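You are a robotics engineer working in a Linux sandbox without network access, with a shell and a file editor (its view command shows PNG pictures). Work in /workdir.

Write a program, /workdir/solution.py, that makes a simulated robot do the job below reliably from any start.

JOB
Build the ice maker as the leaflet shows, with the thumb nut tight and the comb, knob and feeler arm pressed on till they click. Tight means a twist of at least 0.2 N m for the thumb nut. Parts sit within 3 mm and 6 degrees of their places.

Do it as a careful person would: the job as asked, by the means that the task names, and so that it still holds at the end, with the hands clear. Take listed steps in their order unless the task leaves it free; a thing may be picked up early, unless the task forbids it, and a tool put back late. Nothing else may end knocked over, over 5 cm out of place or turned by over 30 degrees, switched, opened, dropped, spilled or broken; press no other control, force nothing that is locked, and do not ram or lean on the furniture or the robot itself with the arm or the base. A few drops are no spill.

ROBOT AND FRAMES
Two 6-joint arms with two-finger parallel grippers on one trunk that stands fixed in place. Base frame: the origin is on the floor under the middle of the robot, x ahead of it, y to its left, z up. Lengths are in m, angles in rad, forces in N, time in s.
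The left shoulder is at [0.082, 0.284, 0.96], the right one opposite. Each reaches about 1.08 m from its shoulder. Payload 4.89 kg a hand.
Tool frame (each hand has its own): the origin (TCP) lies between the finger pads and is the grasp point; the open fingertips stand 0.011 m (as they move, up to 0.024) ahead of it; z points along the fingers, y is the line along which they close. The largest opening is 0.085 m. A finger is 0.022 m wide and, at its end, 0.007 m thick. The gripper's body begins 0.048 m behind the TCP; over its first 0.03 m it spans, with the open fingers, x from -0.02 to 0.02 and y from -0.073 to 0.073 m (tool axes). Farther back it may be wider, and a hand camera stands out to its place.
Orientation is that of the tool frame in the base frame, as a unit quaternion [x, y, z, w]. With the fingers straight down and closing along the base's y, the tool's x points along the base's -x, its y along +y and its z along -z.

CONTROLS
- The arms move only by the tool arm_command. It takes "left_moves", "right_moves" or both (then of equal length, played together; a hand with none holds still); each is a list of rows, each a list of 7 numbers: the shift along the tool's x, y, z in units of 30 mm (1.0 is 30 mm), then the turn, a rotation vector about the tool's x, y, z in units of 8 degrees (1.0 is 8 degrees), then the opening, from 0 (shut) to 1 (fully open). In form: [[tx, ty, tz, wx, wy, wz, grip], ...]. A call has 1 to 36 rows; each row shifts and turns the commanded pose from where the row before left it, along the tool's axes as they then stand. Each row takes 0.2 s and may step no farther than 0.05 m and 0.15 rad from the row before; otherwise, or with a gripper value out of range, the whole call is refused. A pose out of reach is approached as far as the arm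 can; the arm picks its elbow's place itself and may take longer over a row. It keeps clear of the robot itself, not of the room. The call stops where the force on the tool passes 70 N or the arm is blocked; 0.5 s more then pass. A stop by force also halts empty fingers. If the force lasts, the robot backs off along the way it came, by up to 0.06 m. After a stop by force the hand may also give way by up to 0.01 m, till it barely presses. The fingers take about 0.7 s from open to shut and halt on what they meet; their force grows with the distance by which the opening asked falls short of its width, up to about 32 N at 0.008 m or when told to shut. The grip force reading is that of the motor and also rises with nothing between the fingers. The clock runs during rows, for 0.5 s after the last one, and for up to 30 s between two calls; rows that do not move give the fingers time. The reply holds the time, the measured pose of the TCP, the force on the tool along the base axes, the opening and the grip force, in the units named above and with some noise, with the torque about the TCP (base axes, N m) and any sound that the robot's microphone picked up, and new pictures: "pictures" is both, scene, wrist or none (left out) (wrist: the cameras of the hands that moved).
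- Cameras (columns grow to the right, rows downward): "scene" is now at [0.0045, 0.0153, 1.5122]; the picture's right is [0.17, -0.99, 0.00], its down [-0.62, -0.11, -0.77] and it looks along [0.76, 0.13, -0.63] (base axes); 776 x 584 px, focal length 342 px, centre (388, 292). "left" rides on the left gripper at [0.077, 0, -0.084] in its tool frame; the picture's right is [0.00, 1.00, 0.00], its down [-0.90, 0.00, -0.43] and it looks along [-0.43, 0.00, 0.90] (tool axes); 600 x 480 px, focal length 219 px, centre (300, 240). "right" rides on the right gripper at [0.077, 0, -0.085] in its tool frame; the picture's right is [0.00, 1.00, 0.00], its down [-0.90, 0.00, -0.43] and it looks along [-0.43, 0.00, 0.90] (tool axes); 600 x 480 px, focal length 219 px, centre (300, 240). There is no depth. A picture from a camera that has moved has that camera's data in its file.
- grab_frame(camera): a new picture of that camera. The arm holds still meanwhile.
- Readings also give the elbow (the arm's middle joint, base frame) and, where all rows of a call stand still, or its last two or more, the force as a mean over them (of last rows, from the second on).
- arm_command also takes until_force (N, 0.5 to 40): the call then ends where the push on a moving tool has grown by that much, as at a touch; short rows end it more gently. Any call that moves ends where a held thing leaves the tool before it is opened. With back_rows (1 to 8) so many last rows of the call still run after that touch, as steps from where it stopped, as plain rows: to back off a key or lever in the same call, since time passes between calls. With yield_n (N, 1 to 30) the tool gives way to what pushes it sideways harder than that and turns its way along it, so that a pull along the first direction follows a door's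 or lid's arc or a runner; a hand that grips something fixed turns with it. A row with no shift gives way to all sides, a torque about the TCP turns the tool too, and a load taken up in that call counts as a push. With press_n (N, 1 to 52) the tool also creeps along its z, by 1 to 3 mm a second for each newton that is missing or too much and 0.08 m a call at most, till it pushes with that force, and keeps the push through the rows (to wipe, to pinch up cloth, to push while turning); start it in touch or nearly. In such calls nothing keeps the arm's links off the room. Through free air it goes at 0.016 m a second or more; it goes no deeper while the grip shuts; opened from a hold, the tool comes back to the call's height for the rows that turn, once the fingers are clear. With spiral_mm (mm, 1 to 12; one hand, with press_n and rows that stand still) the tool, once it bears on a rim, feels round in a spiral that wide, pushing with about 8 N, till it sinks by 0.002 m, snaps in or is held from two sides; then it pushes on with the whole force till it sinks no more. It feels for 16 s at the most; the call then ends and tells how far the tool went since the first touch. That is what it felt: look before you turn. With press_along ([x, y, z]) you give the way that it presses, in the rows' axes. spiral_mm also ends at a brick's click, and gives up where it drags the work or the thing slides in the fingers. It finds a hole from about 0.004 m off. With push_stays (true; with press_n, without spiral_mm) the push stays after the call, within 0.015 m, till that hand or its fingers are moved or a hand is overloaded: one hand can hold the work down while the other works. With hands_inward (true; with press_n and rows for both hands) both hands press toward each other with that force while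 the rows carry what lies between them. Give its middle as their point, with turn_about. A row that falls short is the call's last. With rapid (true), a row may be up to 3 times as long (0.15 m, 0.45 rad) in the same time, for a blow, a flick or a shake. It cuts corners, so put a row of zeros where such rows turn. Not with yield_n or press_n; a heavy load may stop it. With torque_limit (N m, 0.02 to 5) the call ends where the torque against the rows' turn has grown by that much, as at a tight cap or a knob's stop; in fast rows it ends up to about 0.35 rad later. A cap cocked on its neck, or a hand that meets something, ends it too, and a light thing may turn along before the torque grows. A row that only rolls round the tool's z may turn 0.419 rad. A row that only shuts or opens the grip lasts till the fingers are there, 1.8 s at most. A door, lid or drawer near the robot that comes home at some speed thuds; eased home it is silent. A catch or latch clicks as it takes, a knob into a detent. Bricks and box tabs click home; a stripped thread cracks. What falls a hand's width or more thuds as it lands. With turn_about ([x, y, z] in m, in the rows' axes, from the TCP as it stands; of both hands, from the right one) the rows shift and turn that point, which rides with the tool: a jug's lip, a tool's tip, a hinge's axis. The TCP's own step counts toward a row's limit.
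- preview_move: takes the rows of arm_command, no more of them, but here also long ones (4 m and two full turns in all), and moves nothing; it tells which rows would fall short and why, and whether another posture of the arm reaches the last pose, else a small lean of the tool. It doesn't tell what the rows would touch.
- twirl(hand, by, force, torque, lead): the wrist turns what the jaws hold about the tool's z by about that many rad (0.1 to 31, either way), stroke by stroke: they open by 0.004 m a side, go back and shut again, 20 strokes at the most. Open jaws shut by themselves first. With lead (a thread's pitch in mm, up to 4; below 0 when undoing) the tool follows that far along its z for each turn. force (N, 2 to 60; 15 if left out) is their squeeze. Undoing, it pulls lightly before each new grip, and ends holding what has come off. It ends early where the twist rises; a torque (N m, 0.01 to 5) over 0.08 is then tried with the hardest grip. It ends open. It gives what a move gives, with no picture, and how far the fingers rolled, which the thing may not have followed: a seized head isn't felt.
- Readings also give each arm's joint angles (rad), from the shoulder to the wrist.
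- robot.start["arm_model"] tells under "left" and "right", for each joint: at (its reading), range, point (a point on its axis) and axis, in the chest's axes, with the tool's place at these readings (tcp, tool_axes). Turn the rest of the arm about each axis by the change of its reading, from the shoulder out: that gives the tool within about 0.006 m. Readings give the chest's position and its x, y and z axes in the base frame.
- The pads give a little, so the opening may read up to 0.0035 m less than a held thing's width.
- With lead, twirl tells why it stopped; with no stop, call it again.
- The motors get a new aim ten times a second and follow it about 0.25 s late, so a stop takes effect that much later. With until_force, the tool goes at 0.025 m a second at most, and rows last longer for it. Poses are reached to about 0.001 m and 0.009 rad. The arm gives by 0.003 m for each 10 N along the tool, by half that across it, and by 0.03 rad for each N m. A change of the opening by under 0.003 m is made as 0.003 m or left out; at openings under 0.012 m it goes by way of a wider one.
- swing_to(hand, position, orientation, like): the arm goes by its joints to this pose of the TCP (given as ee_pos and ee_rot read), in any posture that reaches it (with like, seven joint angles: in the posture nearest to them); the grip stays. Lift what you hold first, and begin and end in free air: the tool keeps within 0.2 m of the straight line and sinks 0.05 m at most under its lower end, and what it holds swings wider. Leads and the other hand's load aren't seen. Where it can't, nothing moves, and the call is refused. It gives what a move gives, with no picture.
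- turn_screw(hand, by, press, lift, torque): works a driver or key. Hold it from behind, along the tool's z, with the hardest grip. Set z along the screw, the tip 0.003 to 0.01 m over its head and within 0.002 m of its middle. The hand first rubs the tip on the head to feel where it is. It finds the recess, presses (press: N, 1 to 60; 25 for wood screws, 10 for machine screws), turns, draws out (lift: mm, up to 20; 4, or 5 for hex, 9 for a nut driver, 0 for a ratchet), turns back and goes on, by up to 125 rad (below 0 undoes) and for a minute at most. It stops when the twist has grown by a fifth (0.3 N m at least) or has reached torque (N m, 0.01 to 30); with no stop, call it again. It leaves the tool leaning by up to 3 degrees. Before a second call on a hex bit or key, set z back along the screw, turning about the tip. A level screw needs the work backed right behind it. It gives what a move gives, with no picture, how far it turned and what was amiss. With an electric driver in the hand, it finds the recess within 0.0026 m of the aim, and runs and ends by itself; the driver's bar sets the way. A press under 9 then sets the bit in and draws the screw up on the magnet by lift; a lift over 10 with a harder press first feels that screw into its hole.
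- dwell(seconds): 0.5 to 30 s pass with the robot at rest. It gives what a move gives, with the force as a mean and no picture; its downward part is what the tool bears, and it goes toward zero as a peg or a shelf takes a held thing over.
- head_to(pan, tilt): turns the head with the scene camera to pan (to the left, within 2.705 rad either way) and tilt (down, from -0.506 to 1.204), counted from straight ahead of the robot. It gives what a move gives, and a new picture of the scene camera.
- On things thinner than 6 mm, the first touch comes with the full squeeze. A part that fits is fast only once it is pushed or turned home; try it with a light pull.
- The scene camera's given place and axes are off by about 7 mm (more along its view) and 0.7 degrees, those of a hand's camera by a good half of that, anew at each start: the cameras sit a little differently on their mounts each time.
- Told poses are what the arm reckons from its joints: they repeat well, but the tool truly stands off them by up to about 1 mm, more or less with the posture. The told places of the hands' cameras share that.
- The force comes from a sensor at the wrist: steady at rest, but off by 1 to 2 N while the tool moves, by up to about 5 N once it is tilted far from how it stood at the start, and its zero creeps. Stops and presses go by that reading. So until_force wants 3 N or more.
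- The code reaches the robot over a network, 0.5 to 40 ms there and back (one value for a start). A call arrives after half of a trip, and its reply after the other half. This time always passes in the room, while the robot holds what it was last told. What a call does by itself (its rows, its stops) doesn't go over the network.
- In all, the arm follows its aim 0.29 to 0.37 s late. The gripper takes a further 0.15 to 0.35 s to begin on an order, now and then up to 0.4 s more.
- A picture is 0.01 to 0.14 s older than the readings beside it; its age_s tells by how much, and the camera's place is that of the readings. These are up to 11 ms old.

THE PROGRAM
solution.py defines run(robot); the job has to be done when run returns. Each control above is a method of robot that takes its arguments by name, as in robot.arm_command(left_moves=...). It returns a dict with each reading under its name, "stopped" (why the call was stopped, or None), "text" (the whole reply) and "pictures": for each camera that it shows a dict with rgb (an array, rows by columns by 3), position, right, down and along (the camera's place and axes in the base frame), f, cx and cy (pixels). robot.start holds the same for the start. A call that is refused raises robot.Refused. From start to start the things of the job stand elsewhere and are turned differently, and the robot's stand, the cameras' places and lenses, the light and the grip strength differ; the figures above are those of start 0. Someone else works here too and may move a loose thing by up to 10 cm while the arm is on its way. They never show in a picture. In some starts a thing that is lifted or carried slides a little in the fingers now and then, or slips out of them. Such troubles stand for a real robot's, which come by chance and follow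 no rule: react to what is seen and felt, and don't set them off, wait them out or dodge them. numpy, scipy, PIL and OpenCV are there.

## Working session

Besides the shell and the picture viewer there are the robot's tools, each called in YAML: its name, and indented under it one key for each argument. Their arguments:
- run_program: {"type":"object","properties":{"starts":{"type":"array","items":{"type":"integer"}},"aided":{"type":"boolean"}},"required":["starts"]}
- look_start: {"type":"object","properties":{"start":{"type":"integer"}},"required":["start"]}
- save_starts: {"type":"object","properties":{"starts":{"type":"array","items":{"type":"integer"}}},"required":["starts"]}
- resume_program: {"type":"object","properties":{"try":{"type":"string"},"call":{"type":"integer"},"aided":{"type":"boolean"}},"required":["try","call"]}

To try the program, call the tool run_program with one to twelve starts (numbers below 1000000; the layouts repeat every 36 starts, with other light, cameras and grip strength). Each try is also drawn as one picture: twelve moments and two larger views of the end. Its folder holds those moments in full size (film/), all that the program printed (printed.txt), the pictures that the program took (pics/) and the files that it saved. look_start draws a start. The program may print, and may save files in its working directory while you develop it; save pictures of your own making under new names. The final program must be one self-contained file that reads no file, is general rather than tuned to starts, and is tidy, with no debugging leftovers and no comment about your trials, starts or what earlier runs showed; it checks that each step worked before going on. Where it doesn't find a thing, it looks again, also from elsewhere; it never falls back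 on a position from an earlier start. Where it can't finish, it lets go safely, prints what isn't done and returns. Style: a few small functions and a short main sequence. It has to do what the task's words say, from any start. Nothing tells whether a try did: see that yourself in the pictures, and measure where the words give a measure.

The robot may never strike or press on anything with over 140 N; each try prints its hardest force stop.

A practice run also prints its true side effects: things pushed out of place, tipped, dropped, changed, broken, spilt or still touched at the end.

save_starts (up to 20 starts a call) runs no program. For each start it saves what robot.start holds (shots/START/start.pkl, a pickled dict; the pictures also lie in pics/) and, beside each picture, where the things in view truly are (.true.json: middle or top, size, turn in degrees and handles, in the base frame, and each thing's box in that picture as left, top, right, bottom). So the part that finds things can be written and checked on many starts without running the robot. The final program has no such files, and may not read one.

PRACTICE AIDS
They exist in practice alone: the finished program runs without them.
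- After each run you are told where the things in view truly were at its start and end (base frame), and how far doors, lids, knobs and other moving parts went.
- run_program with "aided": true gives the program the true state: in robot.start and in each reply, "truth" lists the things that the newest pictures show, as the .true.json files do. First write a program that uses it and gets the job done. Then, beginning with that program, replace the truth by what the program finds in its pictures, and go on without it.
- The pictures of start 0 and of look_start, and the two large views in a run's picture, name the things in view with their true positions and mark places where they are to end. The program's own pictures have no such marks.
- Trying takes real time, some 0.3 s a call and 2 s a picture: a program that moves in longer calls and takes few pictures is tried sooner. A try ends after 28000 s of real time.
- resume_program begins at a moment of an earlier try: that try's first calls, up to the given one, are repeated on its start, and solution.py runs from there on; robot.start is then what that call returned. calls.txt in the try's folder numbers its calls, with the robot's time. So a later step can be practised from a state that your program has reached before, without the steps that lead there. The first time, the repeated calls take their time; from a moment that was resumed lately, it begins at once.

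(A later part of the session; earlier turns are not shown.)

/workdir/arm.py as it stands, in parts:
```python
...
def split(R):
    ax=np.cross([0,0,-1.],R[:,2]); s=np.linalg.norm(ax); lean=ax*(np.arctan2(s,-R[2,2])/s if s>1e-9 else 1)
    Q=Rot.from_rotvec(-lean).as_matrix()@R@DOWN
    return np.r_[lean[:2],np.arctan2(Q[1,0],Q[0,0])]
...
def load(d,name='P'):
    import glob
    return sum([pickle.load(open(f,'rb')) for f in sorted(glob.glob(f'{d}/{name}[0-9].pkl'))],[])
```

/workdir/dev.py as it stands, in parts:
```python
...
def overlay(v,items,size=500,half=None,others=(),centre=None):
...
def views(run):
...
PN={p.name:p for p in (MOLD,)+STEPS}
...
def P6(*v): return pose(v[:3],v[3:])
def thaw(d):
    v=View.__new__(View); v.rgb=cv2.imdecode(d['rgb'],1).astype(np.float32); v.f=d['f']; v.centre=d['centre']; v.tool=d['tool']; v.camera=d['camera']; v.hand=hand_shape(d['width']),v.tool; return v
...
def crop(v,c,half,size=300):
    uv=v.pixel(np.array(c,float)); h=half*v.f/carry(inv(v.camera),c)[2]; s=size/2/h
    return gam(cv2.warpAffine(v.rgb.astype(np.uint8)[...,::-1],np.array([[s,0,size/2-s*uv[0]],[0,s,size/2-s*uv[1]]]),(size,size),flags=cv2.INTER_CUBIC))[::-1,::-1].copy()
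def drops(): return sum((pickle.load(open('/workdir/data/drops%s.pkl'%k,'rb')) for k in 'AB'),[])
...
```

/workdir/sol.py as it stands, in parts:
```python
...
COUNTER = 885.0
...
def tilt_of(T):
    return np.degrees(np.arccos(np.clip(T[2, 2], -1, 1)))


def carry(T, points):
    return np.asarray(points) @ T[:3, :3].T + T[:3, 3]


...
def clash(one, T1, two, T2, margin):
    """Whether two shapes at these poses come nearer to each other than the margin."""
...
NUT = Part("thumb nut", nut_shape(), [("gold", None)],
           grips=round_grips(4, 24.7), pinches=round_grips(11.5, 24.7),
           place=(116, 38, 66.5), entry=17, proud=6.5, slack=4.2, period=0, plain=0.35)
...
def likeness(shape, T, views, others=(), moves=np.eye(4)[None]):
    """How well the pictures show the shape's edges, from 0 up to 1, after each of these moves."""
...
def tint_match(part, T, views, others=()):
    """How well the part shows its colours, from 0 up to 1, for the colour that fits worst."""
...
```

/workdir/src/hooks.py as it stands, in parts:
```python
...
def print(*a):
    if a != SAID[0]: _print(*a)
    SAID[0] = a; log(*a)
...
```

View /workdir/runs/027_start108/film.png

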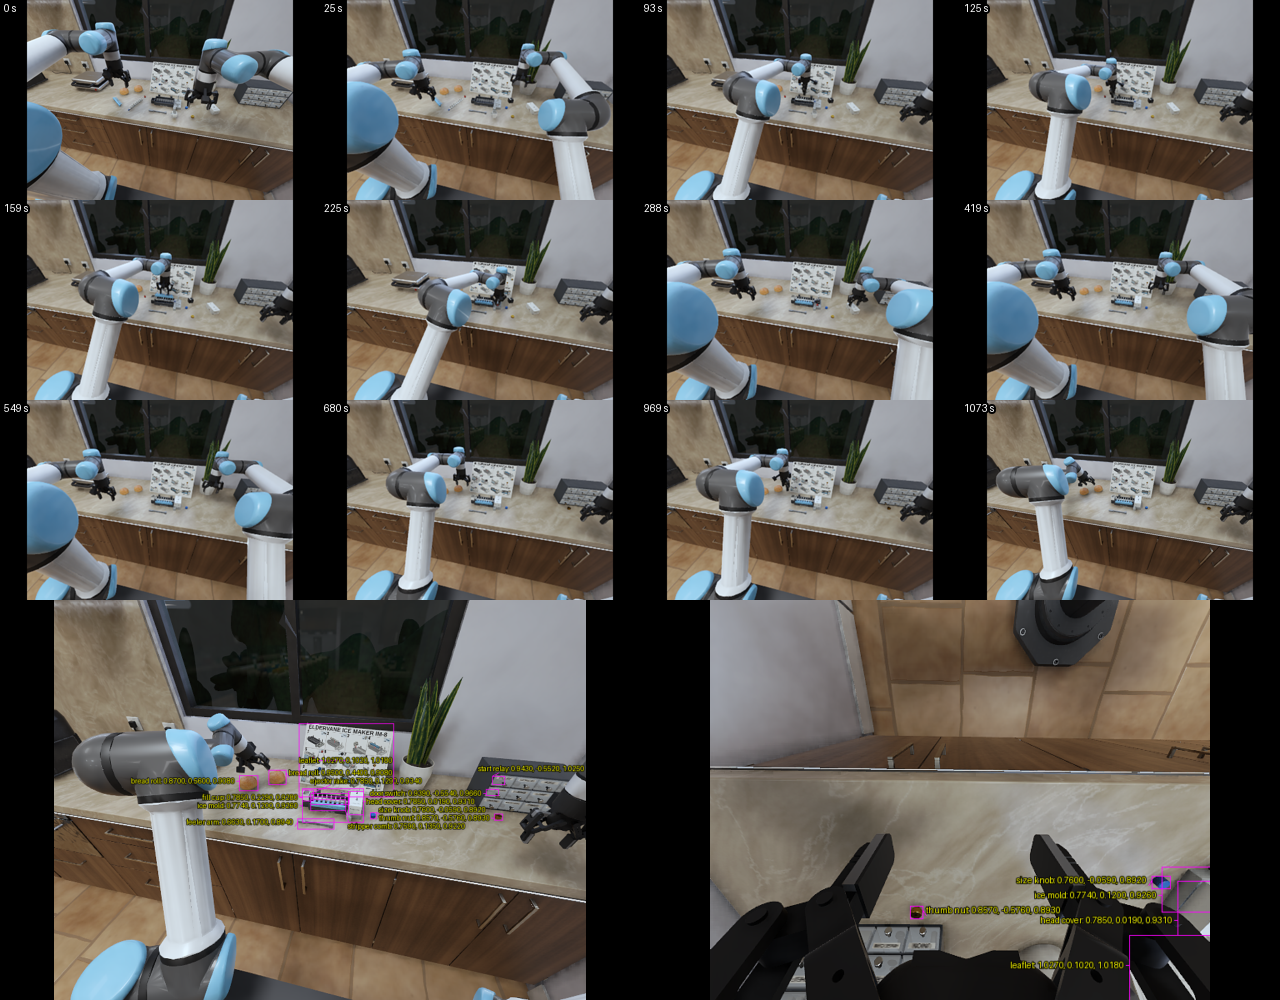

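```bash
cd /workdir && grep -n "" runs/027_start108/log.txt | awk -F: '/==put_in 155/{f=1} f' | head -75 | cut -c1-230
```

```text
292:==put_in 155 thumb nut
293:==pick 155 thumb nut ('left', 0, array([ -0.  ,   0.  ,  27.48,  46.59, 173.87,  -0.  ]))
294:    156 r 323.6 [ 517.7 -479.8 1078.4] [ 0.2 -0.  -0.5] w84.8/0 F [-0.2  0.  -0.1] T [-0.01, -0.03, -0.02]  
295:    157 l 328.2 [ 659.7 -107.  1006.8] [ 0.3  0.1 -6.7] w85.2/0 F [-0.7 -1.  -1. ] T [0.15, -0.1, -0.01]  
296:    158 l 329.1 [ 659.6 -106.8 1006.6] [ 0.4  0.2 -6.7] w85.2/0 F [-0.5 -0.7 -1. ] T [0.12, -0.07, -0.01]  
297:  view 41
298: sight thumb nut 0.82 d [-0.19  0.08  0.65  0.    0.02  0.  ] [ 658.93 -106.67  885.      0.      0.     23.34]
299:    159 l 330.9 [ 659.  -107.2  931.1] [ 0.2 -0.2 -6.8] w36.4/0 F [-1.   0.  -0.7] T [0.02, -0.14, 0.02]  
300:    160 l 331.8 [ 659.  -107.2  931.2] [ 0.1 -0.2 -6.8] w36.4/0 F [-0.7 -0.1 -0.5] T [0.04, -0.1, 0.02]  
301:  view 42
302: sight thumb nut 0.76 d [-0.44  0.06 -0.01 -0.   -0.    0.  ] [ 658.5  -106.8   884.99    0.      0.     23.34]
303:    161 l 332.8 [ 659.1 -106.7  931.4] [-0.2  0.1 -6.3] w36.4/0 F [-0.9 -0.6  0.2] T [0.11, -0.14, 0.01]  
304:    162 l 333.7 [ 658.9 -106.3  931.4] [-0.3  0.  -6.9] w36.4/0 F [-0.9 -0.7  0.3] T [0.12, -0.13, 0.0]  
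305:    163 l 334.6 [ 658.3 -107.3  931.7] [ 0.2  0.2 -6.4] w36.4/0 F [-0.6 -0.1 -0.5] T [0.04, -0.09, 0.0]  
306:    164 l 335.5 [ 658.  -106.8  930.9] [-0.  -0.2 -6.8] w36.4/0 F [-0.4 -0.2 -0.6] T [0.04, -0.06, 0.0]  
307:    165 l 336.4 [ 658.1 -106.8  930.9] [ 0.1 -0.1 -6.8] w36.4/0 F [-0.9 -0.1 -0.5] T [0.02, -0.13, 0.0]  
308:    166 l 338.4 [ 659.2 -106.9  912.9] [ 0.1 -0.1 -6.8] w36.4/0 F [-0.6 -0.1 -0.8] T [0.03, -0.07, 0.02]  
309:    167 l 339.9 [ 659.3 -106.9  912.9] [-0.1  0.4 -6.8] w24.1/52 F [-0.5 -0.4 -1.2] T [0.03, -0.06, 0.01]  
310:==insert 167 left
311:    168 l 341.5 [ 693.6  -80.2 1013. ] [-0.1 -0.3 -5.2] w0.0/37 F [-0.9 -0.1 -0.8] T [0.01, -0.13, 0.0] stopped in row 5 (left hand): the held thing left the tool; the commanded pose is now the measured one 
312:Trouble: the thumb nut has slipped out of the fingers.
313:==free_hands 168
314:    169 l 342.8 [ 693.6  -80.2 1012.9] [-0.1 -0.3 -5.2] w8.1/0 F [-0.4 -0.3 -0.2] T [0.05, -0.05, -0.01]  
315:    170 l 343.9 [ 693.6  -80.2 1012.9] [-0.1 -0.3 -5.2] w8.1/0 F [-0.7 -0.7 -0.2] T [0.11, -0.1, 0.0]  
316:    171 l 345.8 [ 693.6  -80.2 1012.9] [-0.1 -0.3 -5.2] w85.2/0 F [-0.6 -0.7 -0.4] T [0.09, -0.08, 0.0]  
317:    172 r 346.7 [ 518.  -479.6 1078.4] [ 0.1 -0.  -0.5] w84.8/0 F [0.  0.2 0.4] T [-0.02, 0.0, -0.01]  
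318:==hunt 172 thumb nut [693.12 -80.21 985.09  -0.3   -0.63  24.84]
319:    173 l 350.8 [ 520.6  479.9 1079.5] [-0.  -0.1 -0.3] w85.2/0 F [-0.7 -1.1 -0.7] T [0.18, -0.1, 0.01]  
320:    174 r 354.3 [ 731.9  -79.  1034.9] [-0.1  0.1  0.1] w84.8/0 F [-0.2 -0.2  0.1] T [0.04, -0.04, -0.02]  
321:    175 r 355.2 [ 732.1  -79.3 1035.3] [0.1 0.1 0.1] w84.8/0 F [-0.3 -0.6 -0.3] T [0.09, -0.06, -0.02]  
322:  view 43
323:    176 r 358.3 [ 683.2  -41.3 1034.5] [-0.   0.  50.1] w84.8/0 F [0. 0. 0.] T [0.01, -0.02, -0.01]  
324:    177 r 359.2 [ 683.2  -41.4 1034.6] [ 0.1  0.  49.9] w84.8/0 F [0.5 0.1 0.3] T [-0.01, 0.05, -0.01]  
325:  view 44
326:    178 r 363.7 [ 683.7 -119.3 1034.7] [ -0.5  -0.  -50.1] w84.8/0 F [-0.2  0.9 -0.4] T [-0.13, -0.03, 0.0]  
327:    179 r 364.6 [ 683.8 -119.3 1034.9] [ -0.4  -0.1 -49.9] w84.8/0 F [-0.3  0.9 -0.4] T [-0.12, -0.05, -0.01]  
328:  view 45
329: detect thumb nut [ 742.66 -118.28  899.28  130.92    7.9    17.11]
330: in_seat thumb nut -0.05 3
331:==put_in 179 thumb nut
332:==shift 179 thumb nut [785.76 134.71 884.81  -0.02  -0.   -90.24]
333:==pick 179 thumb nut ('right', 370, array([  0.  ,  16.45,  -2.31,  39.04, -39.04,  83.72]))
334:    180 r 396.5 [ 725.8 -132.4 1008.7] [  3.   -9.6 101.6] w84.8/0 F [-1.   0.1  0.5] T [-0.02, -0.14, -0.03]  
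335:    181 r 397.4 [ 725.8 -132.3 1008.8] [  2.9  -9.5 101.6] w84.8/0 F [-0.8  0.1  0.5] T [-0.01, -0.11, -0.02]  
336:  view 46
337: sight thumb nut 0.39 d [ 0.69 -2.82 -3.08 -0.5  -2.36  0.01] [ 742.52 -114.04  899.28  130.69    6.59   14.42]
338:    182 r 399.2 [ 739.2 -123.8  933.5] [ 1.9 -8.1 99.7] w33.1/0 F [-0.4  0.7  0.7] T [-0.1, -0.06, -0.02]  
339:    183 r 400.1 [ 739.2 -123.8  933.6] [ 1.9 -8.1 99.7] w33.1/0 F [-0.6  0.4  0.7] T [-0.06, -0.08, -0.02]  
340:  view 47
341: sight thumb nut 0.34 d [ 0.65 -1.92 -2.09 -0.25 -1.36  0.  ] [ 742.7  -111.13  899.28  130.58    5.85   12.87]
342:    184 r 401.0 [ 740.1 -120.7  934.4] [ 1.5 -7.2 98.7] w33.1/0 F [-0.5 -0.8  0.3] T [0.12, -0.08, 0.0]  
343:    185 r 401.9 [ 740.1 -120.9  934.1] [ 1.5 -7.2 98.7] w33.1/0 F [-0.2 -0.8  0.3] T [0.11, -0.04, 0.0]  
344:    186 r 402.8 [ 739.5 -120.7  933.3] [ 1.9 -7.1 98.1] w33.1/0 F [-0.5 -0.6 -0.8] T [0.1, -0.09, 0.0]  
345:    187 r 403.7 [ 739.6 -120.8  933.4] [ 1.5 -7.2 98.7] w33.1/0 F [ 0.4 -0.5 -0.2] T [0.1, 0.05, 0.01]  
346:    188 r 405.8 [ 741.5 -120.3  913.6] [ 1.5 -7.2 98.7] w33.1/0 F [-0.3  0.7  0.6] T [-0.11, -0.04, -0.01]  
347:    189 r 407.3 [ 741.4 -120.3  913.8] [ 1.9 -7.1 98.7] w25.6/52 F [-1.   0.6  0.8] T [-0.04, -0.11, -0.03]  
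348:==set_down 189 right [ 738.34 -111.77  897.3    89.68    8.94    8.94]
349:    190 r 409.2 [ 740.3 -116.1 1029.2] [-13.5  -7.7  99.6] w0.0/39 F [-0.2 -1.1  1.2] T [0.2, -0.01, 0.03] stopped in row 7 (right hand): the held thing left the tool; the commanded pose is now the measured one {'heard': 'thud
350:Trouble: the thumb nut has slipped out of the fingers.
351:==free_hands 190
352:    191 l 410.1 [ 521.1  479.9 1079.3] [ 0.2 -0.1 -0.3] w85.2/0 F [-1.2  0.   0. ] T [0.0, -0.16, 0.0]  
353:    192 r 411.9 [ 740.3 -116.1 1029.2] [-13.5  -7.7  99.6] w8.1/0 F [ 0.1 -0.7  1.1] T [0.14, 0.03, 0.0]  
354:    193 r 413.0 [ 740.3 -116.1 1029.2] [-13.5  -7.7  99.6] w8.1/0 F [-0.2 -0.9  1. ] T [0.16, -0.01, 0.01]  
355:    194 r 414.6 [ 740.3 -116.1 1029.2] [-13.5  -7.7  99.6] w85.2/0 F [-0.1 -0.9  0.9] T [0.16, -0.01, 0.01]  
356:==hunt 194 thumb nut [ 740.97 -111.3  1012.69  115.04    6.95   11.8 ]
357:    195 r 419.1 [ 781.9 -118.5 1034.9] [0.1 0.2 0. ] w85.2/0 F [-0.2 -0.1 -0.5] T [0.02, -0.04, -0.01]  
358:    196 r 420.1 [ 782.  -118.5 1035. ] [0.1 0.2 0.1] w85.2/0 F [-0.6 -0.2 -0.7] T [0.04, -0.1, 0.0]  
359:  view 48
360:    197 r 423.2 [ 733.3  -78.1 1034.9] [-0.2 -0.2 49.8] w85.2/0 F [-1.1  0.1 -0.3] T [0.0, -0.18, -0.01]  
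361:    198 r 424.1 [ 733.3  -78.2 1034.9] [-0.2 -0.2 49.8] w85.2/0 F [-0.9  0.3 -0.1] T [-0.03, -0.14, 0.0]  
362:  view 49
363:    199 r 428.6 [ 733.1 -158.8 1035. ] [ -0.   -0.1 -49.8] w85.2/0 F [0.  1.  0.1] T [-0.14, -0.02, -0.01]  
364:    200 r 429.5 [ 733.1 -158.7 1034.9] [ -0.   -0.1 -49.8] w85.2/0 F [0.  0.8 0. ] T [-0.11, -0.02, -0.01]  
365:  view 50
366: detect thumb nut None
```

```bash
cd /workdir && cat > t.py <<'E'
from dev import *
V=views('027_start108')
ims=[]
for n,T in ((43,P6(742.66,-118.28,899.28,130.92,7.9,17.11)),(44,P6(742.66,-118.28,899.28,130.92,7.9,17.11)),(45,P6(742.66,-118.28,899.28,130.92,7.9,17.11)),(46,P6(742.52,-114.04,899.28,130.69,6.59,14.42)),(47,P6(742.7,-111.13,899.28,130.58,5.85,12.87))):
    ims.append(overlay(V[n],[(NUT.shape,T)],size=380,half=30))
for n in (43,44,45,46,47): ims.append(crop(V[n],(742,-122,895),35,380))
cv2.imwrite('v/a.png',np.vstack([np.hstack(ims[:5]),np.hstack(ims[5:])]))
E
OMP_NUM_THREADS=1 python t.py
```

```text
(no output)
```

View /workdir/v/a.png

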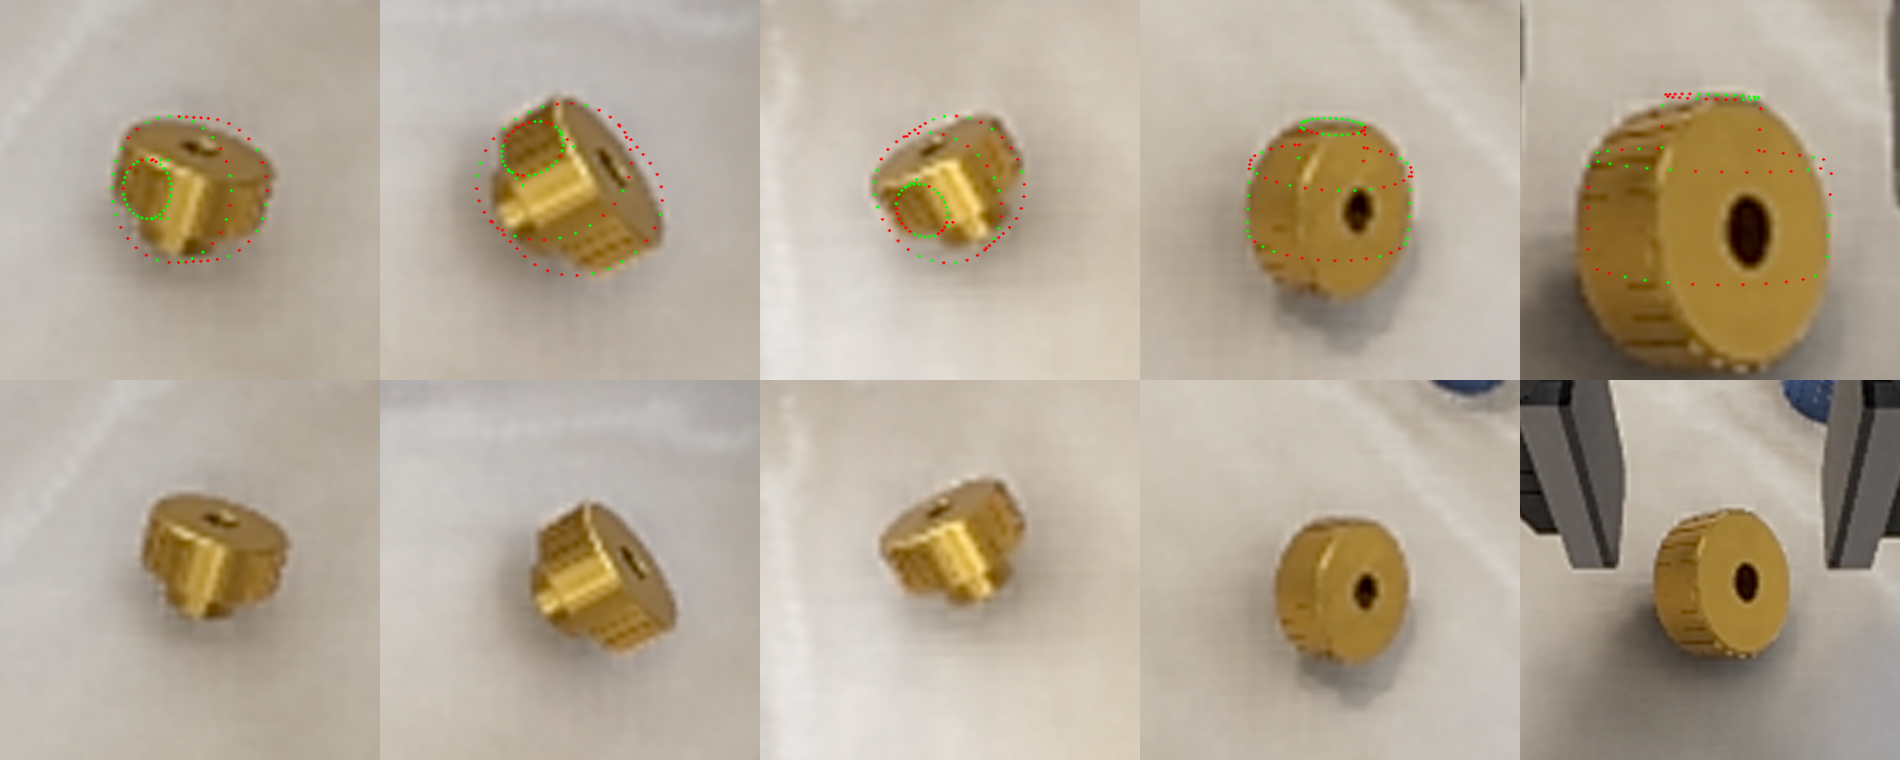

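```bash
cd /workdir && cat h7.py mkdrops.py x3.py; ls -la data; cat mkx.py
```

```text
from dev import *
import sys
D=drops(); TR=pickle.load(open('data/droptruth.pkl','rb'))
for i in map(int,sys.argv[1:]):
    d=D[i]; part=PN[d['part']]; V=[thaw(v) for v in d['views']]; others=[(PN[k].shape,T) for k,T in d['others']]; c=np.array(d['truth']['centre'])*1e3
    t0=time.time(); T=detect(part,Chart(V,c[:2]-120,c[:2]+120,others),lambda *a:others,True)
    if T is None: print(i,part.name,'NONE','ref merit %.2f'%merit_of(part,TR[i],V,others),possible(part,TR[i],others),flush=True); continue
    m=part.shape.middle; e=norm(carry(T,m)-carry(TR[i],m)),norm(turn_of(inv(nearest_twin(part,T,TR[i]))@TR[i]))
    print(i,part.name.split()[-1],'%.0fs'%(time.time()-t0),'ok ' if e[0]<4 and e[1]<15 else 'BAD','%.1f %.0f'%e,'merit %.2f/%.2f ev %.0f/%.0f'%(merit_of(part,T,V,others),merit_of(part,TR[i],V,others),evidence_for(part,T,V,others),evidence_for(part,TR[i],V,others)),flush=True)
from dev import *
D=[]
for s in range(14,20):
    run='021_start%d'%s; V=views(run)
    for d in pickle.load(open(f'runs/{run}/drops.pkl','rb')):
        d=dict(d); n=d['views']; d['views']=[freeze(v) for v in V[n:n+3]]; D.append(d)
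print(len(D),[d['part'].split()[-1] for d in D])
pickle.dump(D[:22],open('data/dropsA.pkl','wb')); pickle.dump(D[22:],open('data/dropsB.pkl','wb'))
# practice harness: lets parts fall on their way, to exercise the recovery
import zlib
PENDING=set(); RNG=[None]
_insert=Bench.insert
def insert(self,arm):
    part=arm.load
    if part in PENDING:
        PENDING.discard(part); rng=RNG[0]
        seat=self.puts(part,[hold_in(arm)],self.where[MOLD],-1.5)[0][1]
        for o in self.arms:
            if o is not arm: self.park(o)
        arm.go(*arm.way_up()); rows=[]
        arm.command=lambda r,**k:(rows.extend(r),{'stopped':None})[1]
        arm.move(arm.lifted(self.where[MOLD]@seat@inv(arm.held))); del arm.command
        k=int(rng.integers(max(1,len(rows)-1))); w=arm.width
        rows=[[*map(float,r),0 if i<k else (w+4)/85] for i,r in enumerate(rows)][:min(36,k+3)]+[[0]*6+[(w+4)/85]]
        arm.note(arm.robot.arm_command(**{arm.side+'_moves':rows[:36]}))
        T=arm.tool@arm.held; arm.load,arm.held=None,np.eye(4); arm.set_opening(0); log('DROP',part.name,show(T))
        raise Astray(part,T,'has slipped out of the fingers')
    return _insert(self,arm)
_hunt=Bench.hunt; HUNTS={}
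def hunt(self,part,near):
    HUNTS[part]=HUNTS.get(part,0)+1
    if HUNTS[part]>4: raise Mishap('enough')
    return _hunt(self,part,near)
Bench.hunt=hunt
Bench.insert=insert
def told(r,self,part,near):
    t=LAST[0].get('truth'); t=t['things'] if isinstance(t,dict) else t or []
    for x in t:
        if x['name'].endswith(part.name): log('  TRUTH',x['name'],x['centre'],'tilt',x.get('tilt'),'| found',None if part not in self.where else (carry(self.where[part],part.shape.middle).round(),round(tilt_of(self.where[part]))))
spy(Bench,'hunt',after=told)
def run(robot):
    b=Bench([Arm(robot,s) for s in ('left','right')]); b.survey(); rng=RNG[0]=np.random.default_rng(zlib.crc32(robot.start['pictures']['left']['rgb'].tobytes()))
    PENDING.update(p for p in STEPS if rng.random()<(.25 if p in (RAKE,COMB) else .7))
    for part in STEPS:
        try: b.persist(part)
        except Mishap as e:
            print('FAILED',part.name,e); log('FAILED',part.name,e)
            with suppress(Mishap): b.free_hands()
            b.where.pop(part,None)
    for a in b.arms: b.park(a)
total 271328
drwxr-xr-x  3 agent agent     4096 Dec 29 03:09 .
drwxr-xr-x 13 agent agent     4096 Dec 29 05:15 ..
-rw-r--r--  1 agent agent 30324845 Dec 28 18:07 P0.pkl
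-rw-r--r--  1 agent agent 30327083 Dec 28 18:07 P1.pkl
-rw-r--r--  1 agent agent 19933800 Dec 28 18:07 P2.pkl
-rw-r--r--  1 agent agent     2552 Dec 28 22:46 besta.pkl
-rw-r--r--  1 agent agent     2552 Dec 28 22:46 bestb.pkl
-rw-r--r--  1 agent agent   152870 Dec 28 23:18 candsa.pkl
-rw-r--r--  1 agent agent   158470 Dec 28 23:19 candsb.pkl
-rw-r--r--  1 agent agent 28022023 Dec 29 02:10 dropsA.pkl
-rw-r--r--  1 agent agent 27574367 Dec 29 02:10 dropsB.pkl
-rw-r--r--  1 agent agent     7284 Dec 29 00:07 droptruth.pkl
-rw-r--r--  1 agent agent    55574 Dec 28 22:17 e0.pkl
-rw-r--r--  1 agent agent    55574 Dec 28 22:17 e1.pkl
-rw-r--r--  1 agent agent   127513 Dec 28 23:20 feats.pkl
-rw-r--r--  1 agent agent     3499 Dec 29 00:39 mvbad1.pkl
-rw-r--r--  1 agent agent     1863 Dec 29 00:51 mvbad2.pkl
-rw-r--r--  1 agent agent        5 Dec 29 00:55 mvbad3.pkl
drwxr-xr-x  2 agent agent     4096 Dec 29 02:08 ov
-rw-r--r--  1 agent agent 14693406 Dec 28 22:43 scana.pkl
-rw-r--r--  1 agent agent 15313000 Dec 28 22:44 scanb.pkl
-rw-r--r--  1 agent agent 24155658 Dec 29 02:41 th0.pkl
-rw-r--r--  1 agent agent 24842623 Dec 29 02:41 th1.pkl
-rw-r--r--  1 agent agent 24134552 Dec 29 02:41 th2.pkl
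-rw-r--r--  1 agent agent  8422432 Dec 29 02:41 th3.pkl
-rw-r--r--  1 agent agent  4324885 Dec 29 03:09 th4.pkl
-rw-r--r--  1 agent agent 25135335 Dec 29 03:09 thF.pkl
# python mkx.py RUN CALL file.py : dev solution that restores the state saved at/before CALL
import sys,pickle,base64,os
run,call,fn=sys.argv[1],int(sys.argv[2]),sys.argv[3]
S=pickle.load(open(f'/workdir/runs/{run}/state.pkl','rb')); k=max(k for k in S if k<=call); print('state of call',k)
os.system('./mk.sh dev empty.py')
open('solution.py','a').write('''
import base64
SAVED=pickle.loads(base64.b64decode(%r)); PN={p.name:p for p in (MOLD,*STEPS)}
def restore(robot):
    arms=[]
    for side,(mount,opening,load,held) in zip(('left','right'),SAVED['arms']):
        globals()['calibrate']=lambda p,m=mount:m
        robot.start.setdefault('pictures',{}); robot.start['pictures'].setdefault(side,None)
        a=Arm(robot,side); a.opening=opening if load else max(opening,a.width); a.load=PN.get(load); a.held=held; arms.append(a)
    b=Bench(arms); b.where={PN[k]:T for k,T in SAVED['where'].items()}; b.built={PN[k]:T for k,T in SAVED['built'].items()}
    b.area=ConvexHull(SAVED['area']); b.back=SAVED['back']; NCALL[0]=%d
    return b
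'''%(base64.b64encode(pickle.dumps(S[k])),call)+open(fn).read())
```

```bash
cd /workdir && cat > t.py <<'E'
from dev import *
D=drops(); TR=pickle.load(open('data/droptruth.pkl','rb'))
print(type(TR),len(TR), D[0].keys(), D[0]['truth'])
for i,d in enumerate(D):
    part=PN[d['part']]; T=TR[i]; V=[thaw(v) for v in d['views']]; others=[(PN[k].shape,S) for k,S in d['others']]
    c=np.array(d['truth']['centre'])*1e3
    touch=[k for k,S in d['others'] if clash(part.shape,T,PN[k].shape,S,2.5)]
    print(i,part.name.split()[-1].ljust(10),c.round(),'tilt %3.0f/%s'%(tilt_of(T),d['truth'].get('tilt')),'low %.1f'%(carry(T,part.shape.corners)[:,2].min()-COUNTER),'like %.2f tint %.2f'%(likeness(part.shape,T,V,others),tint_match(part,T,V,others)),'up',T[2,:3].round(2),touch)
E
OMP_NUM_THREADS=1 python t.py; for s in 0 19 27 9; do grep -E "DROP|TRUTH|FAILED|Trouble" runs/026_start$s/log.txt | cut -c1-170; echo; done
```

```text
<class 'dict'> 44 dict_keys(['part', 'stage', 'views', 'truth', 'others', 'seat']) {'name': 'ejector rake', 'centre': [0.695, 0.36, 0.9], 'size': [0.183, 0.012, 0.031], 'yaw': 171.0, 'tilt': 0, 'foot_top_z': [0.885, 0.916]}
0 rake       [695. 360. 900.] tilt   0/0 low 0.7 like 0.61 tint 1.00 up [-0.  0.  1.] []
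1 cup        [785. 228. 934.] tilt  33/33 low 27.9 like 0.80 tint 1.00 up [-0.54  0.    0.84] ['mold']
2 comb       [678. 256. 893.] tilt 180/180 low 0.8 like 0.84 tint 1.00 up [-0.01 -0.01 -1.  ] []
3 thermostat [796. 105. 905.] tilt  89/90 low 12.9 like 0.58 tint 1.00 up [-0.28  0.96  0.02] ['mold']
4 module     [789.  20. 936.] tilt   0/0 low 25.9 like 0.80 tint 0.79 up [0. 0. 1.] ['mold']
5 cover      [785.  19. 931.] tilt   0/0 low 25.0 like 0.90 tint 0.52 up [-0.  0.  1.] ['mold', 'drive module']
6 nut        [823.  19. 966.] tilt   0/0 low 73.3 like 0.88 tint 1.00 up [-0. -0.  1.] ['mold']
7 knob       [777.  15. 960.] tilt   0/0 low 69.2 like 0.86 tint 1.00 up [-0.  0.  1.] ['drive module', 'head cover']
8 arm        [719. 105. 917.] tilt   7/7 low 13.9 like 0.74 tint 1.00 up [ 0.12 -0.05  0.99] ['mold']
9 rake       [ 845. -151.  934.] tilt   1/0 low 34.6 like 0.63 tint 1.00 up [-0.   -0.01  1.  ] ['mold']
10 comb       [ 771. -135.  900.] tilt  90/90 low 0.6 like 0.70 tint 1.00 up [ 0.01  1.   -0.01] ['mold']
11 rake       [796.  70. 934.] tilt   0/0 low 34.3 like 0.68 tint 1.00 up [-0. -0.  1.] ['mold']
12 cup        [796. 171. 928.] tilt   0/0 low 20.3 like 0.88 tint 1.00 up [-0.  0.  1.] ['mold', 'ejector rake']
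13 comb       [781.  74. 927.] tilt  99/99 low 26.5 like 0.77 tint 1.00 up [-0.    0.99 -0.15] ['ejector rake']
14 thermostat [760. -39. 921.] tilt  33/33 low 25.5 like 0.68 tint 1.00 up [-0.55 -0.03  0.84] ['mold']
15 module     [661. -47. 910.] tilt   0/0 low 0.6 like 0.84 tint 0.67 up [-0.    0.01  1.  ] ['feeler arm']
16 cover      [797. -40. 931.] tilt   1/0 low 26.3 like 0.87 tint 0.00 up [-0.    0.01  1.  ] ['mold', 'ejector rake', 'drive module']
17 nut        [834. -40. 966.] tilt   0/0 low 73.8 like 0.79 tint 1.00 up [0. 0. 1.] ['mold']
18 knob       [982. -56. 897.] tilt  28/29 low 2.6 like 0.83 tint 1.00 up [-0.44 -0.16  0.88] []
19 arm        [703.  46. 894.] tilt   0/0 low 0.1 like 0.75 tint 1.00 up [0. 0. 1.] []
20 rake       [762.  82. 891.] tilt  91/90 low -0.3 like 0.82 tint 1.00 up [-0.    1.   -0.01] []
21 cup        [835.  80. 928.] tilt   0/0 low 20.1 like 0.90 tint 1.00 up [-0. -0.  1.] ['mold']
22 comb       [808. -15. 923.] tilt   0/0 low 29.1 like 0.93 tint 1.00 up [ 0.   -0.01  1.  ] ['mold']
23 thermostat [ 799. -130.  921.] tilt  63/61 low 25.3 like 0.66 tint 1.00 up [0.85 0.26 0.46] ['mold']
24 module     [ 819. -129.  936.] tilt   0/0 low 27.3 like 0.79 tint 0.69 up [0. 0. 1.] ['mold']
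25 cover      [ 816. -131.  931.] tilt   0/0 low 26.7 like 0.90 tint 0.43 up [-0.  0.  1.] ['mold', 'drive module']
26 nut        [ 894. -218.  896.] tilt  43/45 low 2.5 like 0.84 tint 1.00 up [0.26 0.63 0.73] []
27 knob       [ 807. -133.  960.] tilt   0/0 low 68.6 like 0.85 tint 1.00 up [0. 0. 1.] ['drive module', 'head cover']
28 arm        [742. -45. 914.] tilt  38/38 low 3.5 like 0.74 tint 1.00 up [0.21 0.57 0.79] ['mold']
29 rake       [701.  50. 900.] tilt   0/0 low 0.3 like 0.65 tint 1.00 up [ 0. -0.  1.] []
30 cup        [868. 309. 913.] tilt  38/39 low -0.6 like 0.71 tint 1.00 up [ 0.62 -0.    0.79] ['stripper comb']
31 comb       [832. -63. 923.] tilt  13/14 low 26.5 like 0.87 tint 1.00 up [0.   0.23 0.97] ['ejector rake']
32 thermostat [766. 142. 893.] tilt   0/0 low 0.7 like 0.64 tint 1.00 up [-0.  0.  1.] []
33 module     [ 839. -179.  936.] tilt   0/0 low 26.4 like 0.79 tint 0.67 up [0. 0. 1.] ['mold', 'ejector rake']
34 cover      [ 835. -181.  931.] tilt   0/0 low 26.0 like 0.90 tint 0.52 up [0. 0. 1.] ['mold', 'ejector rake', 'drive module']
35 nut        [ 859. -354.  896.] tilt  52/50 low 0.3 like 0.84 tint 1.00 up [-0.61 -0.51  0.61] []
36 knob       [ 829. -241.  896.] tilt  89/87 low -0.4 like 0.85 tint 1.00 up [-0.13  0.99  0.02] []
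37 arm        [ 716. -111.  894.] tilt   0/0 low -0.3 like 0.75 tint 1.00 up [ 0. -0.  1.] []
38 rake       [788.  77. 932.] tilt  59/60 low 24.9 like 0.81 tint 1.00 up [-0.12  0.85  0.51] ['mold']
39 cup        [901.  82. 904.] tilt  90/90 low -1.2 like 0.72 tint 1.00 up [ 0. -1.  0.] []
40 comb       [791.  57. 918.] tilt  40/38 low 26.1 like 0.73 tint 1.00 up [-0.03 -0.64  0.76] ['mold']
41 thermostat [ 713. -106.  893.] tilt  92/90 low -1.3 like 0.68 tint 1.00 up [-0.2   0.98 -0.03] []
42 module     [ 878. -109.  907.] tilt  89/90 low -0.9 like 0.68 tint 0.80 up [-1.    0.    0.02] []
43 cover      [ 875. -303.  905.] tilt 180/180 low -0.5 like 0.87 tint 1.00 up [ 0.   -0.01 -1.  ] []
DROP ejector rake [ 758.93  233.3   986.2    -0.25   -0.19 -136.06]
Trouble: the ejector rake has slipped out of the fingers.
  TRUTH ejector rake [0.742, 0.258, 0.907] tilt 4 | found (array([742., 257., 907.]), 5)
Trouble: the stripper comb has slipped out of the fingers.
  TRUTH stripper comb [0.689, 0.576, 0.893] tilt 180 | found (array([690., 576., 894.]), 179)
Trouble: the stripper comb cannot be taken as it lies.
  TRUTH stripper comb [0.689, 0.576, 0.893] tilt 180 | found (array([690., 576., 895.]), 178)
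Trouble: the stripper comb cannot be taken as it lies.
  TRUTH stripper comb [0.689, 0.576, 0.893] tilt 180 | found (array([690., 576., 894.]), 178)
Trouble: the stripper comb cannot be taken as it lies.
  TRUTH stripper comb [0.689, 0.576, 0.893] tilt 180 | found (array([690., 576., 894.]), 178)
Trouble: the stripper comb cannot be taken as it lies.
Trouble: enough.
Trouble: enough.
Trouble: enough.
FAILED stripper comb enough
FAILED stripper comb enough
DROP thermostat [749.41  18.   983.6   -0.08  -0.54  90.06]
Trouble: the thermostat has slipped out of the fingers.
  TRUTH mold thermostat [0.747, 0.019, 0.921] tilt 55 | found (array([744.,  16., 922.]), 56)
DROP thumb nut [768.56 -23.49 984.6   -0.58  -1.37  -2.06]
Trouble: the thumb nut has slipped out of the fingers.
  TRUTH thumb nut [0.637, -0.204, 0.897] tilt 90 | found (array([ 641., -207.,  896.]), 158)
Trouble: the thumb nut is not where it was.
  TRUTH thumb nut [0.636, -0.188, 0.896] tilt 50 | found (array([ 636., -189.,  898.]), 50)
Trouble: the size knob has been moved.
Trouble: the feeler arm has slipped out of the fingers.
  TRUTH feeler arm [0.664, 0.084, 0.892] tilt 178 | found (array([664.,  83., 894.]), 0)
Trouble: the feeler arm is not seen in its place.
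  TRUTH feeler arm [0.717, 0.105, 0.911] tilt 162 | found (array([719., 105., 912.]), 157)

DROP thermostat [ 755.14    2.36  985.1    -0.05   -0.15 -115.89]
Trouble: the thermostat has slipped out of the fingers.
  TRUTH mold thermostat [0.737, -0.011, 0.893] tilt 90 | found (array([735., -12., 890.]), 118)
Trouble: the thermostat cannot be taken as it lies.
  TRUTH mold thermostat [0.737, -0.011, 0.893] tilt 90 | found (array([734., -14., 893.]), 96)
Trouble: the thermostat cannot be taken as it lies.
  TRUTH mold thermostat [0.737, -0.011, 0.893] tilt 90 | found (array([734., -14., 892.]), 94)
Trouble: the thermostat cannot be taken as it lies.
  TRUTH mold thermostat [0.737, -0.011, 0.893] tilt 90 | found (array([734., -14., 892.]), 95)
Trouble: the thermostat cannot be taken as it lies.
Trouble: enough.
Trouble: enough.
Trouble: enough.
FAILED thermostat enough
FAILED thermostat enough
DROP drive module [ 792.27 -114.15  985.6    -0.08   -0.22  -20.2 ]
Trouble: the drive module has slipped out of the fingers.
  TRUTH drive module [0.783, -0.126, 0.907] tilt 90 | found (array([ 785., -141.,  905.]), 90)
Trouble: the drive module cannot be taken as it lies.
  TRUTH drive module [0.783, -0.126, 0.907] tilt 90 | found (array([ 785., -140.,  906.]), 91)
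Trouble: the drive module cannot be taken as it lies.
  TRUTH drive module [0.783, -0.126, 0.907] tilt 90 | found (array([ 790., -140.,  908.]), 91)
Trouble: the drive module cannot be taken as it lies.
  TRUTH drive module [0.783, -0.126, 0.907] tilt 90 | found (array([ 789., -126.,  909.]), 89)
Trouble: the drive module cannot be taken as it lies.
Trouble: enough.
Trouble: enough.
Trouble: enough.
FAILED drive module enough
FAILED drive module enough
DROP head cover [804.46 -59.32 985.7    0.08   0.1  -89.89]
Trouble: the head cover has slipped out of the fingers.
Trouble: the head cover has been moved.
DROP size knob [796.41 -60.61 985.3   -0.03  -0.11  25.19]
Trouble: the size knob has slipped out of the fingers.
  TRUTH size knob [0.736, -0.153, 0.896] tilt 90 | found (array([ 738., -150.,  901.]), 74)
Trouble: the size knob has not clicked.
Trouble: the size knob has not clicked.
Trouble: the size knob has not clicked.
Trouble: the size knob has not clicked.
Trouble: the size knob has not clicked.
Trouble: the size knob has not clicked.
Trouble: the size knob has not clicked.
FAILED size knob the size knob has not clicked
FAILED size knob the size knob has not clicked
DROP feeler arm [739.69 -33.07 985.92   0.07  -0.44 -94.62]
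Trouble: the feeler arm has slipped out of the fingers.
  TRUTH feeler arm [0.7, 0.01, 0.894] tilt 0 | found (array([700.,  11., 894.]), 0)
Trouble: the feeler arm has slipped out of the fingers.
  TRUTH feeler arm [0.62, -0.015, 0.891] tilt 90 | found (array([615., -19., 891.]), 89)
Trouble: the feeler arm cannot be taken as it lies.
  TRUTH feeler arm [0.62, -0.015, 0.891] tilt 90 | found (array([620., -16., 891.]), 88)
Trouble: the feeler arm cannot be taken as it lies.
  TRUTH feeler arm [0.62, -0.015, 0.891] tilt 90 | found (array([620., -16., 891.]), 90)
Trouble: the feeler arm cannot be taken as it lies.
Trouble: enough.
Trouble: enough.
Trouble: enough.
FAILED feeler arm enough
FAILED feeler arm enough

DROP fill cup [ 795.71  247.17  985.     -0.06    0.11 -103.07]
Trouble: the fill cup has slipped out of the fingers.
  TRUTH fill cup [0.771, 0.4, 0.908] tilt 180 | found (array([771., 400., 907.]), 179)
DROP thermostat [842.83 136.51 984.9    0.14   0.05 155.96]
Trouble: the thermostat has slipped out of the fingers.
  TRUTH mold thermostat [0.86, 0.139, 0.893] tilt 90 | found (array([857., 135., 894.]), 41)
Trouble: the thermostat has been moved.
Trouble: the thermostat was not gripped properly.
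  TRUTH mold thermostat [0.853, 0.096, 0.893] tilt 90 | found (array([854.,  96., 895.]), 116)
Trouble: the thermostat is not where it was.
  TRUTH mold thermostat [0.86, 0.245, 0.893] tilt 90 | found (array([857., 244., 888.]), 91)
Trouble: the thermostat cannot be taken as it lies.
  TRUTH mold thermostat [0.86, 0.245, 0.893] tilt 90 | found (array([857., 244., 889.]), 89)
Trouble: the thermostat cannot be taken as it lies.
Trouble: enough.
Trouble: enough.
FAILED thermostat enough
FAILED thermostat enough
DROP drive module [785.1    5.51 985.6   -0.1   -0.13 -76.45]
Trouble: the drive module has slipped out of the fingers.
  TRUTH drive module [0.758, -0.082, 0.907] tilt 90 | found (array([758., -83., 906.]), 89)
DROP thumb nut [794.86   1.5  985.7   -0.    -0.23  -0.8 ]
Trouble: the thumb nut has slipped out of the fingers.
Trouble: the thumb nut cannot be taken as it lies.
Trouble: the thumb nut is not seen in its place.
  TRUTH thumb nut [0.823, 0.019, 0.96] tilt 180 | found (array([822.,  18., 961.]), 177)
Trouble: the thumb nut cannot be taken as it lies.
  TRUTH thumb nut [0.823, 0.019, 0.96] tilt 180 | found (array([823.,  18., 960.]), 177)
Trouble: the thumb nut cannot be taken as it lies.
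Trouble: enough.
Trouble: enough.
Trouble: enough.
FAILED thumb nut enough
FAILED thumb nut enough
DROP feeler arm [701.3   68.65 985.08  -0.12   0.05  -8.83]
Trouble: the feeler arm has slipped out of the fingers.
  TRUTH feeler arm [0.634, 0.071, 0.894] tilt 0 | found (array([635.,  70., 890.]), 176)
Trouble: the feeler arm cannot be taken as it lies.
  TRUTH feeler arm [0.634, 0.071, 0.894] tilt 0 | found (array([634.,  70., 894.]), 0)

DROP drive module [799.67 -43.19 985.1   -0.09  -0.09 -90.34]
Trouble: the drive module has slipped out of the fingers.
  TRUTH drive module [0.824, -0.107, 0.903] tilt 153 | found (array([ 825., -107.,  901.]), 154)
Trouble: the size knob has been moved.
DROP size knob [786.92 -34.39 983.9   -0.11   0.16  20.96]
Trouble: the size knob has slipped out of the fingers.
  TRUTH size knob [0.626, 0.027, 0.892] tilt 0 | found (array([785.,  31., 928.]), 58)
Trouble: the size knob cannot be taken as it lies.
  TRUTH size knob [0.626, 0.027, 0.892] tilt 0 | found (array([802., 129., 936.]), 67)
Trouble: the size knob cannot be taken as it lies.
  TRUTH size knob [0.626, 0.027, 0.892] tilt 0 | found (array([794.,  73., 929.]), 159)
Trouble: the size knob cannot be taken as it lies.
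  TRUTH size knob [0.626, 0.027, 0.892] tilt 0 | found (array([799.,  91., 920.]), 39)
Trouble: the size knob cannot be taken as it lies.
Trouble: enough.
Trouble: enough.
FAILED size knob enough
FAILED size knob enough
DROP feeler arm [732.33  -1.53 984.73   0.05   0.19 -99.17]
Trouble: the feeler arm has slipped out of the fingers.
  TRUTH feeler arm [0.689, 0.057, 0.893] tilt 90 | found (array([690.,  57., 893.]), 92)
Trouble: the feeler arm cannot be taken as it lies.
  TRUTH feeler arm [0.689, 0.057, 0.893] tilt 90 | found (array([690.,  57., 894.]), 97)
Trouble: the feeler arm cannot be taken as it lies.
  TRUTH feeler arm [0.689, 0.057, 0.893] tilt 90 | found (array([690.,  57., 894.]), 96)
Trouble: the feeler arm cannot be taken as it lies.
  TRUTH feeler arm [0.689, 0.057, 0.893] tilt 90 | found (array([690.,  57., 894.]), 97)
Trouble: the feeler arm cannot be taken as it lies.
Trouble: enough.
Trouble: enough.
Trouble: enough.
FAILED feeler arm enough
FAILED feeler arm enough
```

```bash
cd /workdir && ls runs | tr '\n' ' '; echo; for f in runs/*/log.txt; do grep -H -B6 -A1 "left the tool" $f | grep -E "left the tool|Trouble|==" | cut -c1-210 | sed 's/stopped in row/row/; s/the held thing left the tool; the commanded pose is now the measured one//; s/runs\///; s/\/log.txt//'; done; grep -l "slipped" runs/*/printed.txt
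```

```text
002_start1 004_start2 005_start0 006_start0 007_start0 008_start0 009_start37 009_start39 009_start41 009_start42 009_start48 009_start51 009_start56 009_start60 009_start63 009_start65 009_start67 009_start70 010_start0 011_start0 012_start0 012_start2 013_start2 013_start3 013_start4 013_start5 014_start1 014_start10 014_start11 014_start3 014_start6 014_start7 014_start8 014_start9 015_start1 015_start10 015_start11 015_start12 015_start13 015_start3 015_start6 015_start7 015_start8 015_start9 016_start3 017_start3 018_start3 019_start3 020_start3 021_start14 021_start15 021_start16 021_start17 021_start18 021_start19 022_start20 022_start21 022_start22 022_start23 022_start24 022_start25 022_start26 022_start27 022_start28 022_start29 022_start30 022_start31 023_start104 023_start105 024_start104 024_start105 025_start0 025_start19 025_start4 026_start0 026_start19 026_start27 026_start9 027_start106 027_start107 027_start108 027_start109 027_start110 027_start111 
015_start13-==insert 283 right
015_start13:    284 r 688.4 [ 715.6  -57.9 1011.6] [ 0.3 -0.2 77.8] w0.0/28 F [ 0.  -0.5  0.4] T [0.1, 0.01, -0.01] row 5 (right hand): the held thing left the tool; the commanded pose i
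015_start13:==recover 284 Mishap('the right arm did not get through (row 5 (right hand): )')
022_start25-==insert 81 left
022_start25:    82 l 155.7 [ 779.8  321.2 1018.6] [ 0.1 -0.1 65.3] w2.7/2 F [0.6 0.4 0.8] T [-0.05, 0.1, 0.02] row 8 (left hand): the held thing left the tool; the commanded pose is now 
022_start25-==free_hands 82
025_start19-==set_down 184 right [ 822.77 -156.46  885.      0.      0.     51.95]
025_start19:    185 r 387.9 [ 840.1 -141.3 1032.6] [ 39.   -6.1 -98.5] w12.5/2 F [-1.9  0.3  0.4] T [-0.05, -0.21, -0.17] row 4 (right hand): the held thing left the tool; the commanded 
025_start19-Trouble: the drive module has slipped out of the fingers.
026_start0-==insert 103 left
026_start0:    104 l 256.0 [ 728.7  507.9 1018.3] [  0.1  -0.3 -35.4] w25.1/2 F [ 0.1  0.1 -0.1] T [-0.02, 0.0, 0.0] row 6 (left hand): the held thing left the tool; the commanded pose i
026_start0-Trouble: the stripper comb has slipped out of the fingers.
026_start0-==insert 426 right
026_start0:    427 r 1292.5 [ 717.6   68.  1010.8] [-0.1 -0.2 89.2] w0.0/26 F [ 0.3  0.6 -0.4] T [-0.09, 0.05, -0.02] row 6 (right hand): the held thing left the tool; the commanded pose
026_start0-Trouble: the feeler arm has slipped out of the fingers.
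026_start19-==set_down 548 left [ 670.49  -38.64  885.     -0.     -0.   -116.71]
026_start19:    549 l 1540.1 [ 683.4  -13.  1011.3] [-0.2  0.  62.9] w0.0/30 F [ 0.  -0.4 -0.2] T [0.06, -0.02, 0.02] row 4 (left hand): the held thing left the tool; the commanded pose 
026_start19-Trouble: the feeler arm has slipped out of the fingers.
027_start108-==insert 167 left
027_start108:    168 l 341.5 [ 693.6  -80.2 1013. ] [-0.1 -0.3 -5.2] w0.0/37 F [-0.9 -0.1 -0.8] T [0.01, -0.13, 0.0] row 5 (left hand): the held thing left the tool; the commanded pose i
027_start108-Trouble: the thumb nut has slipped out of the fingers.
027_start108-==set_down 189 right [ 738.34 -111.77  897.3    89.68    8.94    8.94]
027_start108:    190 r 409.2 [ 740.3 -116.1 1029.2] [-13.5  -7.7  99.6] w0.0/39 F [-0.2 -1.1  1.2] T [0.2, -0.01, 0.03] row 7 (right hand): the held thing left the tool; the commanded po
027_start108-Trouble: the thumb nut has slipped out of the fingers.
runs/022_start25/printed.txt
runs/025_start0/printed.txt
runs/025_start19/printed.txt
runs/025_start4/printed.txt
runs/026_start0/printed.txt
runs/026_start19/printed.txt
runs/026_start27/printed.txt
runs/026_start9/printed.txt
runs/027_start108/printed.txt
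```

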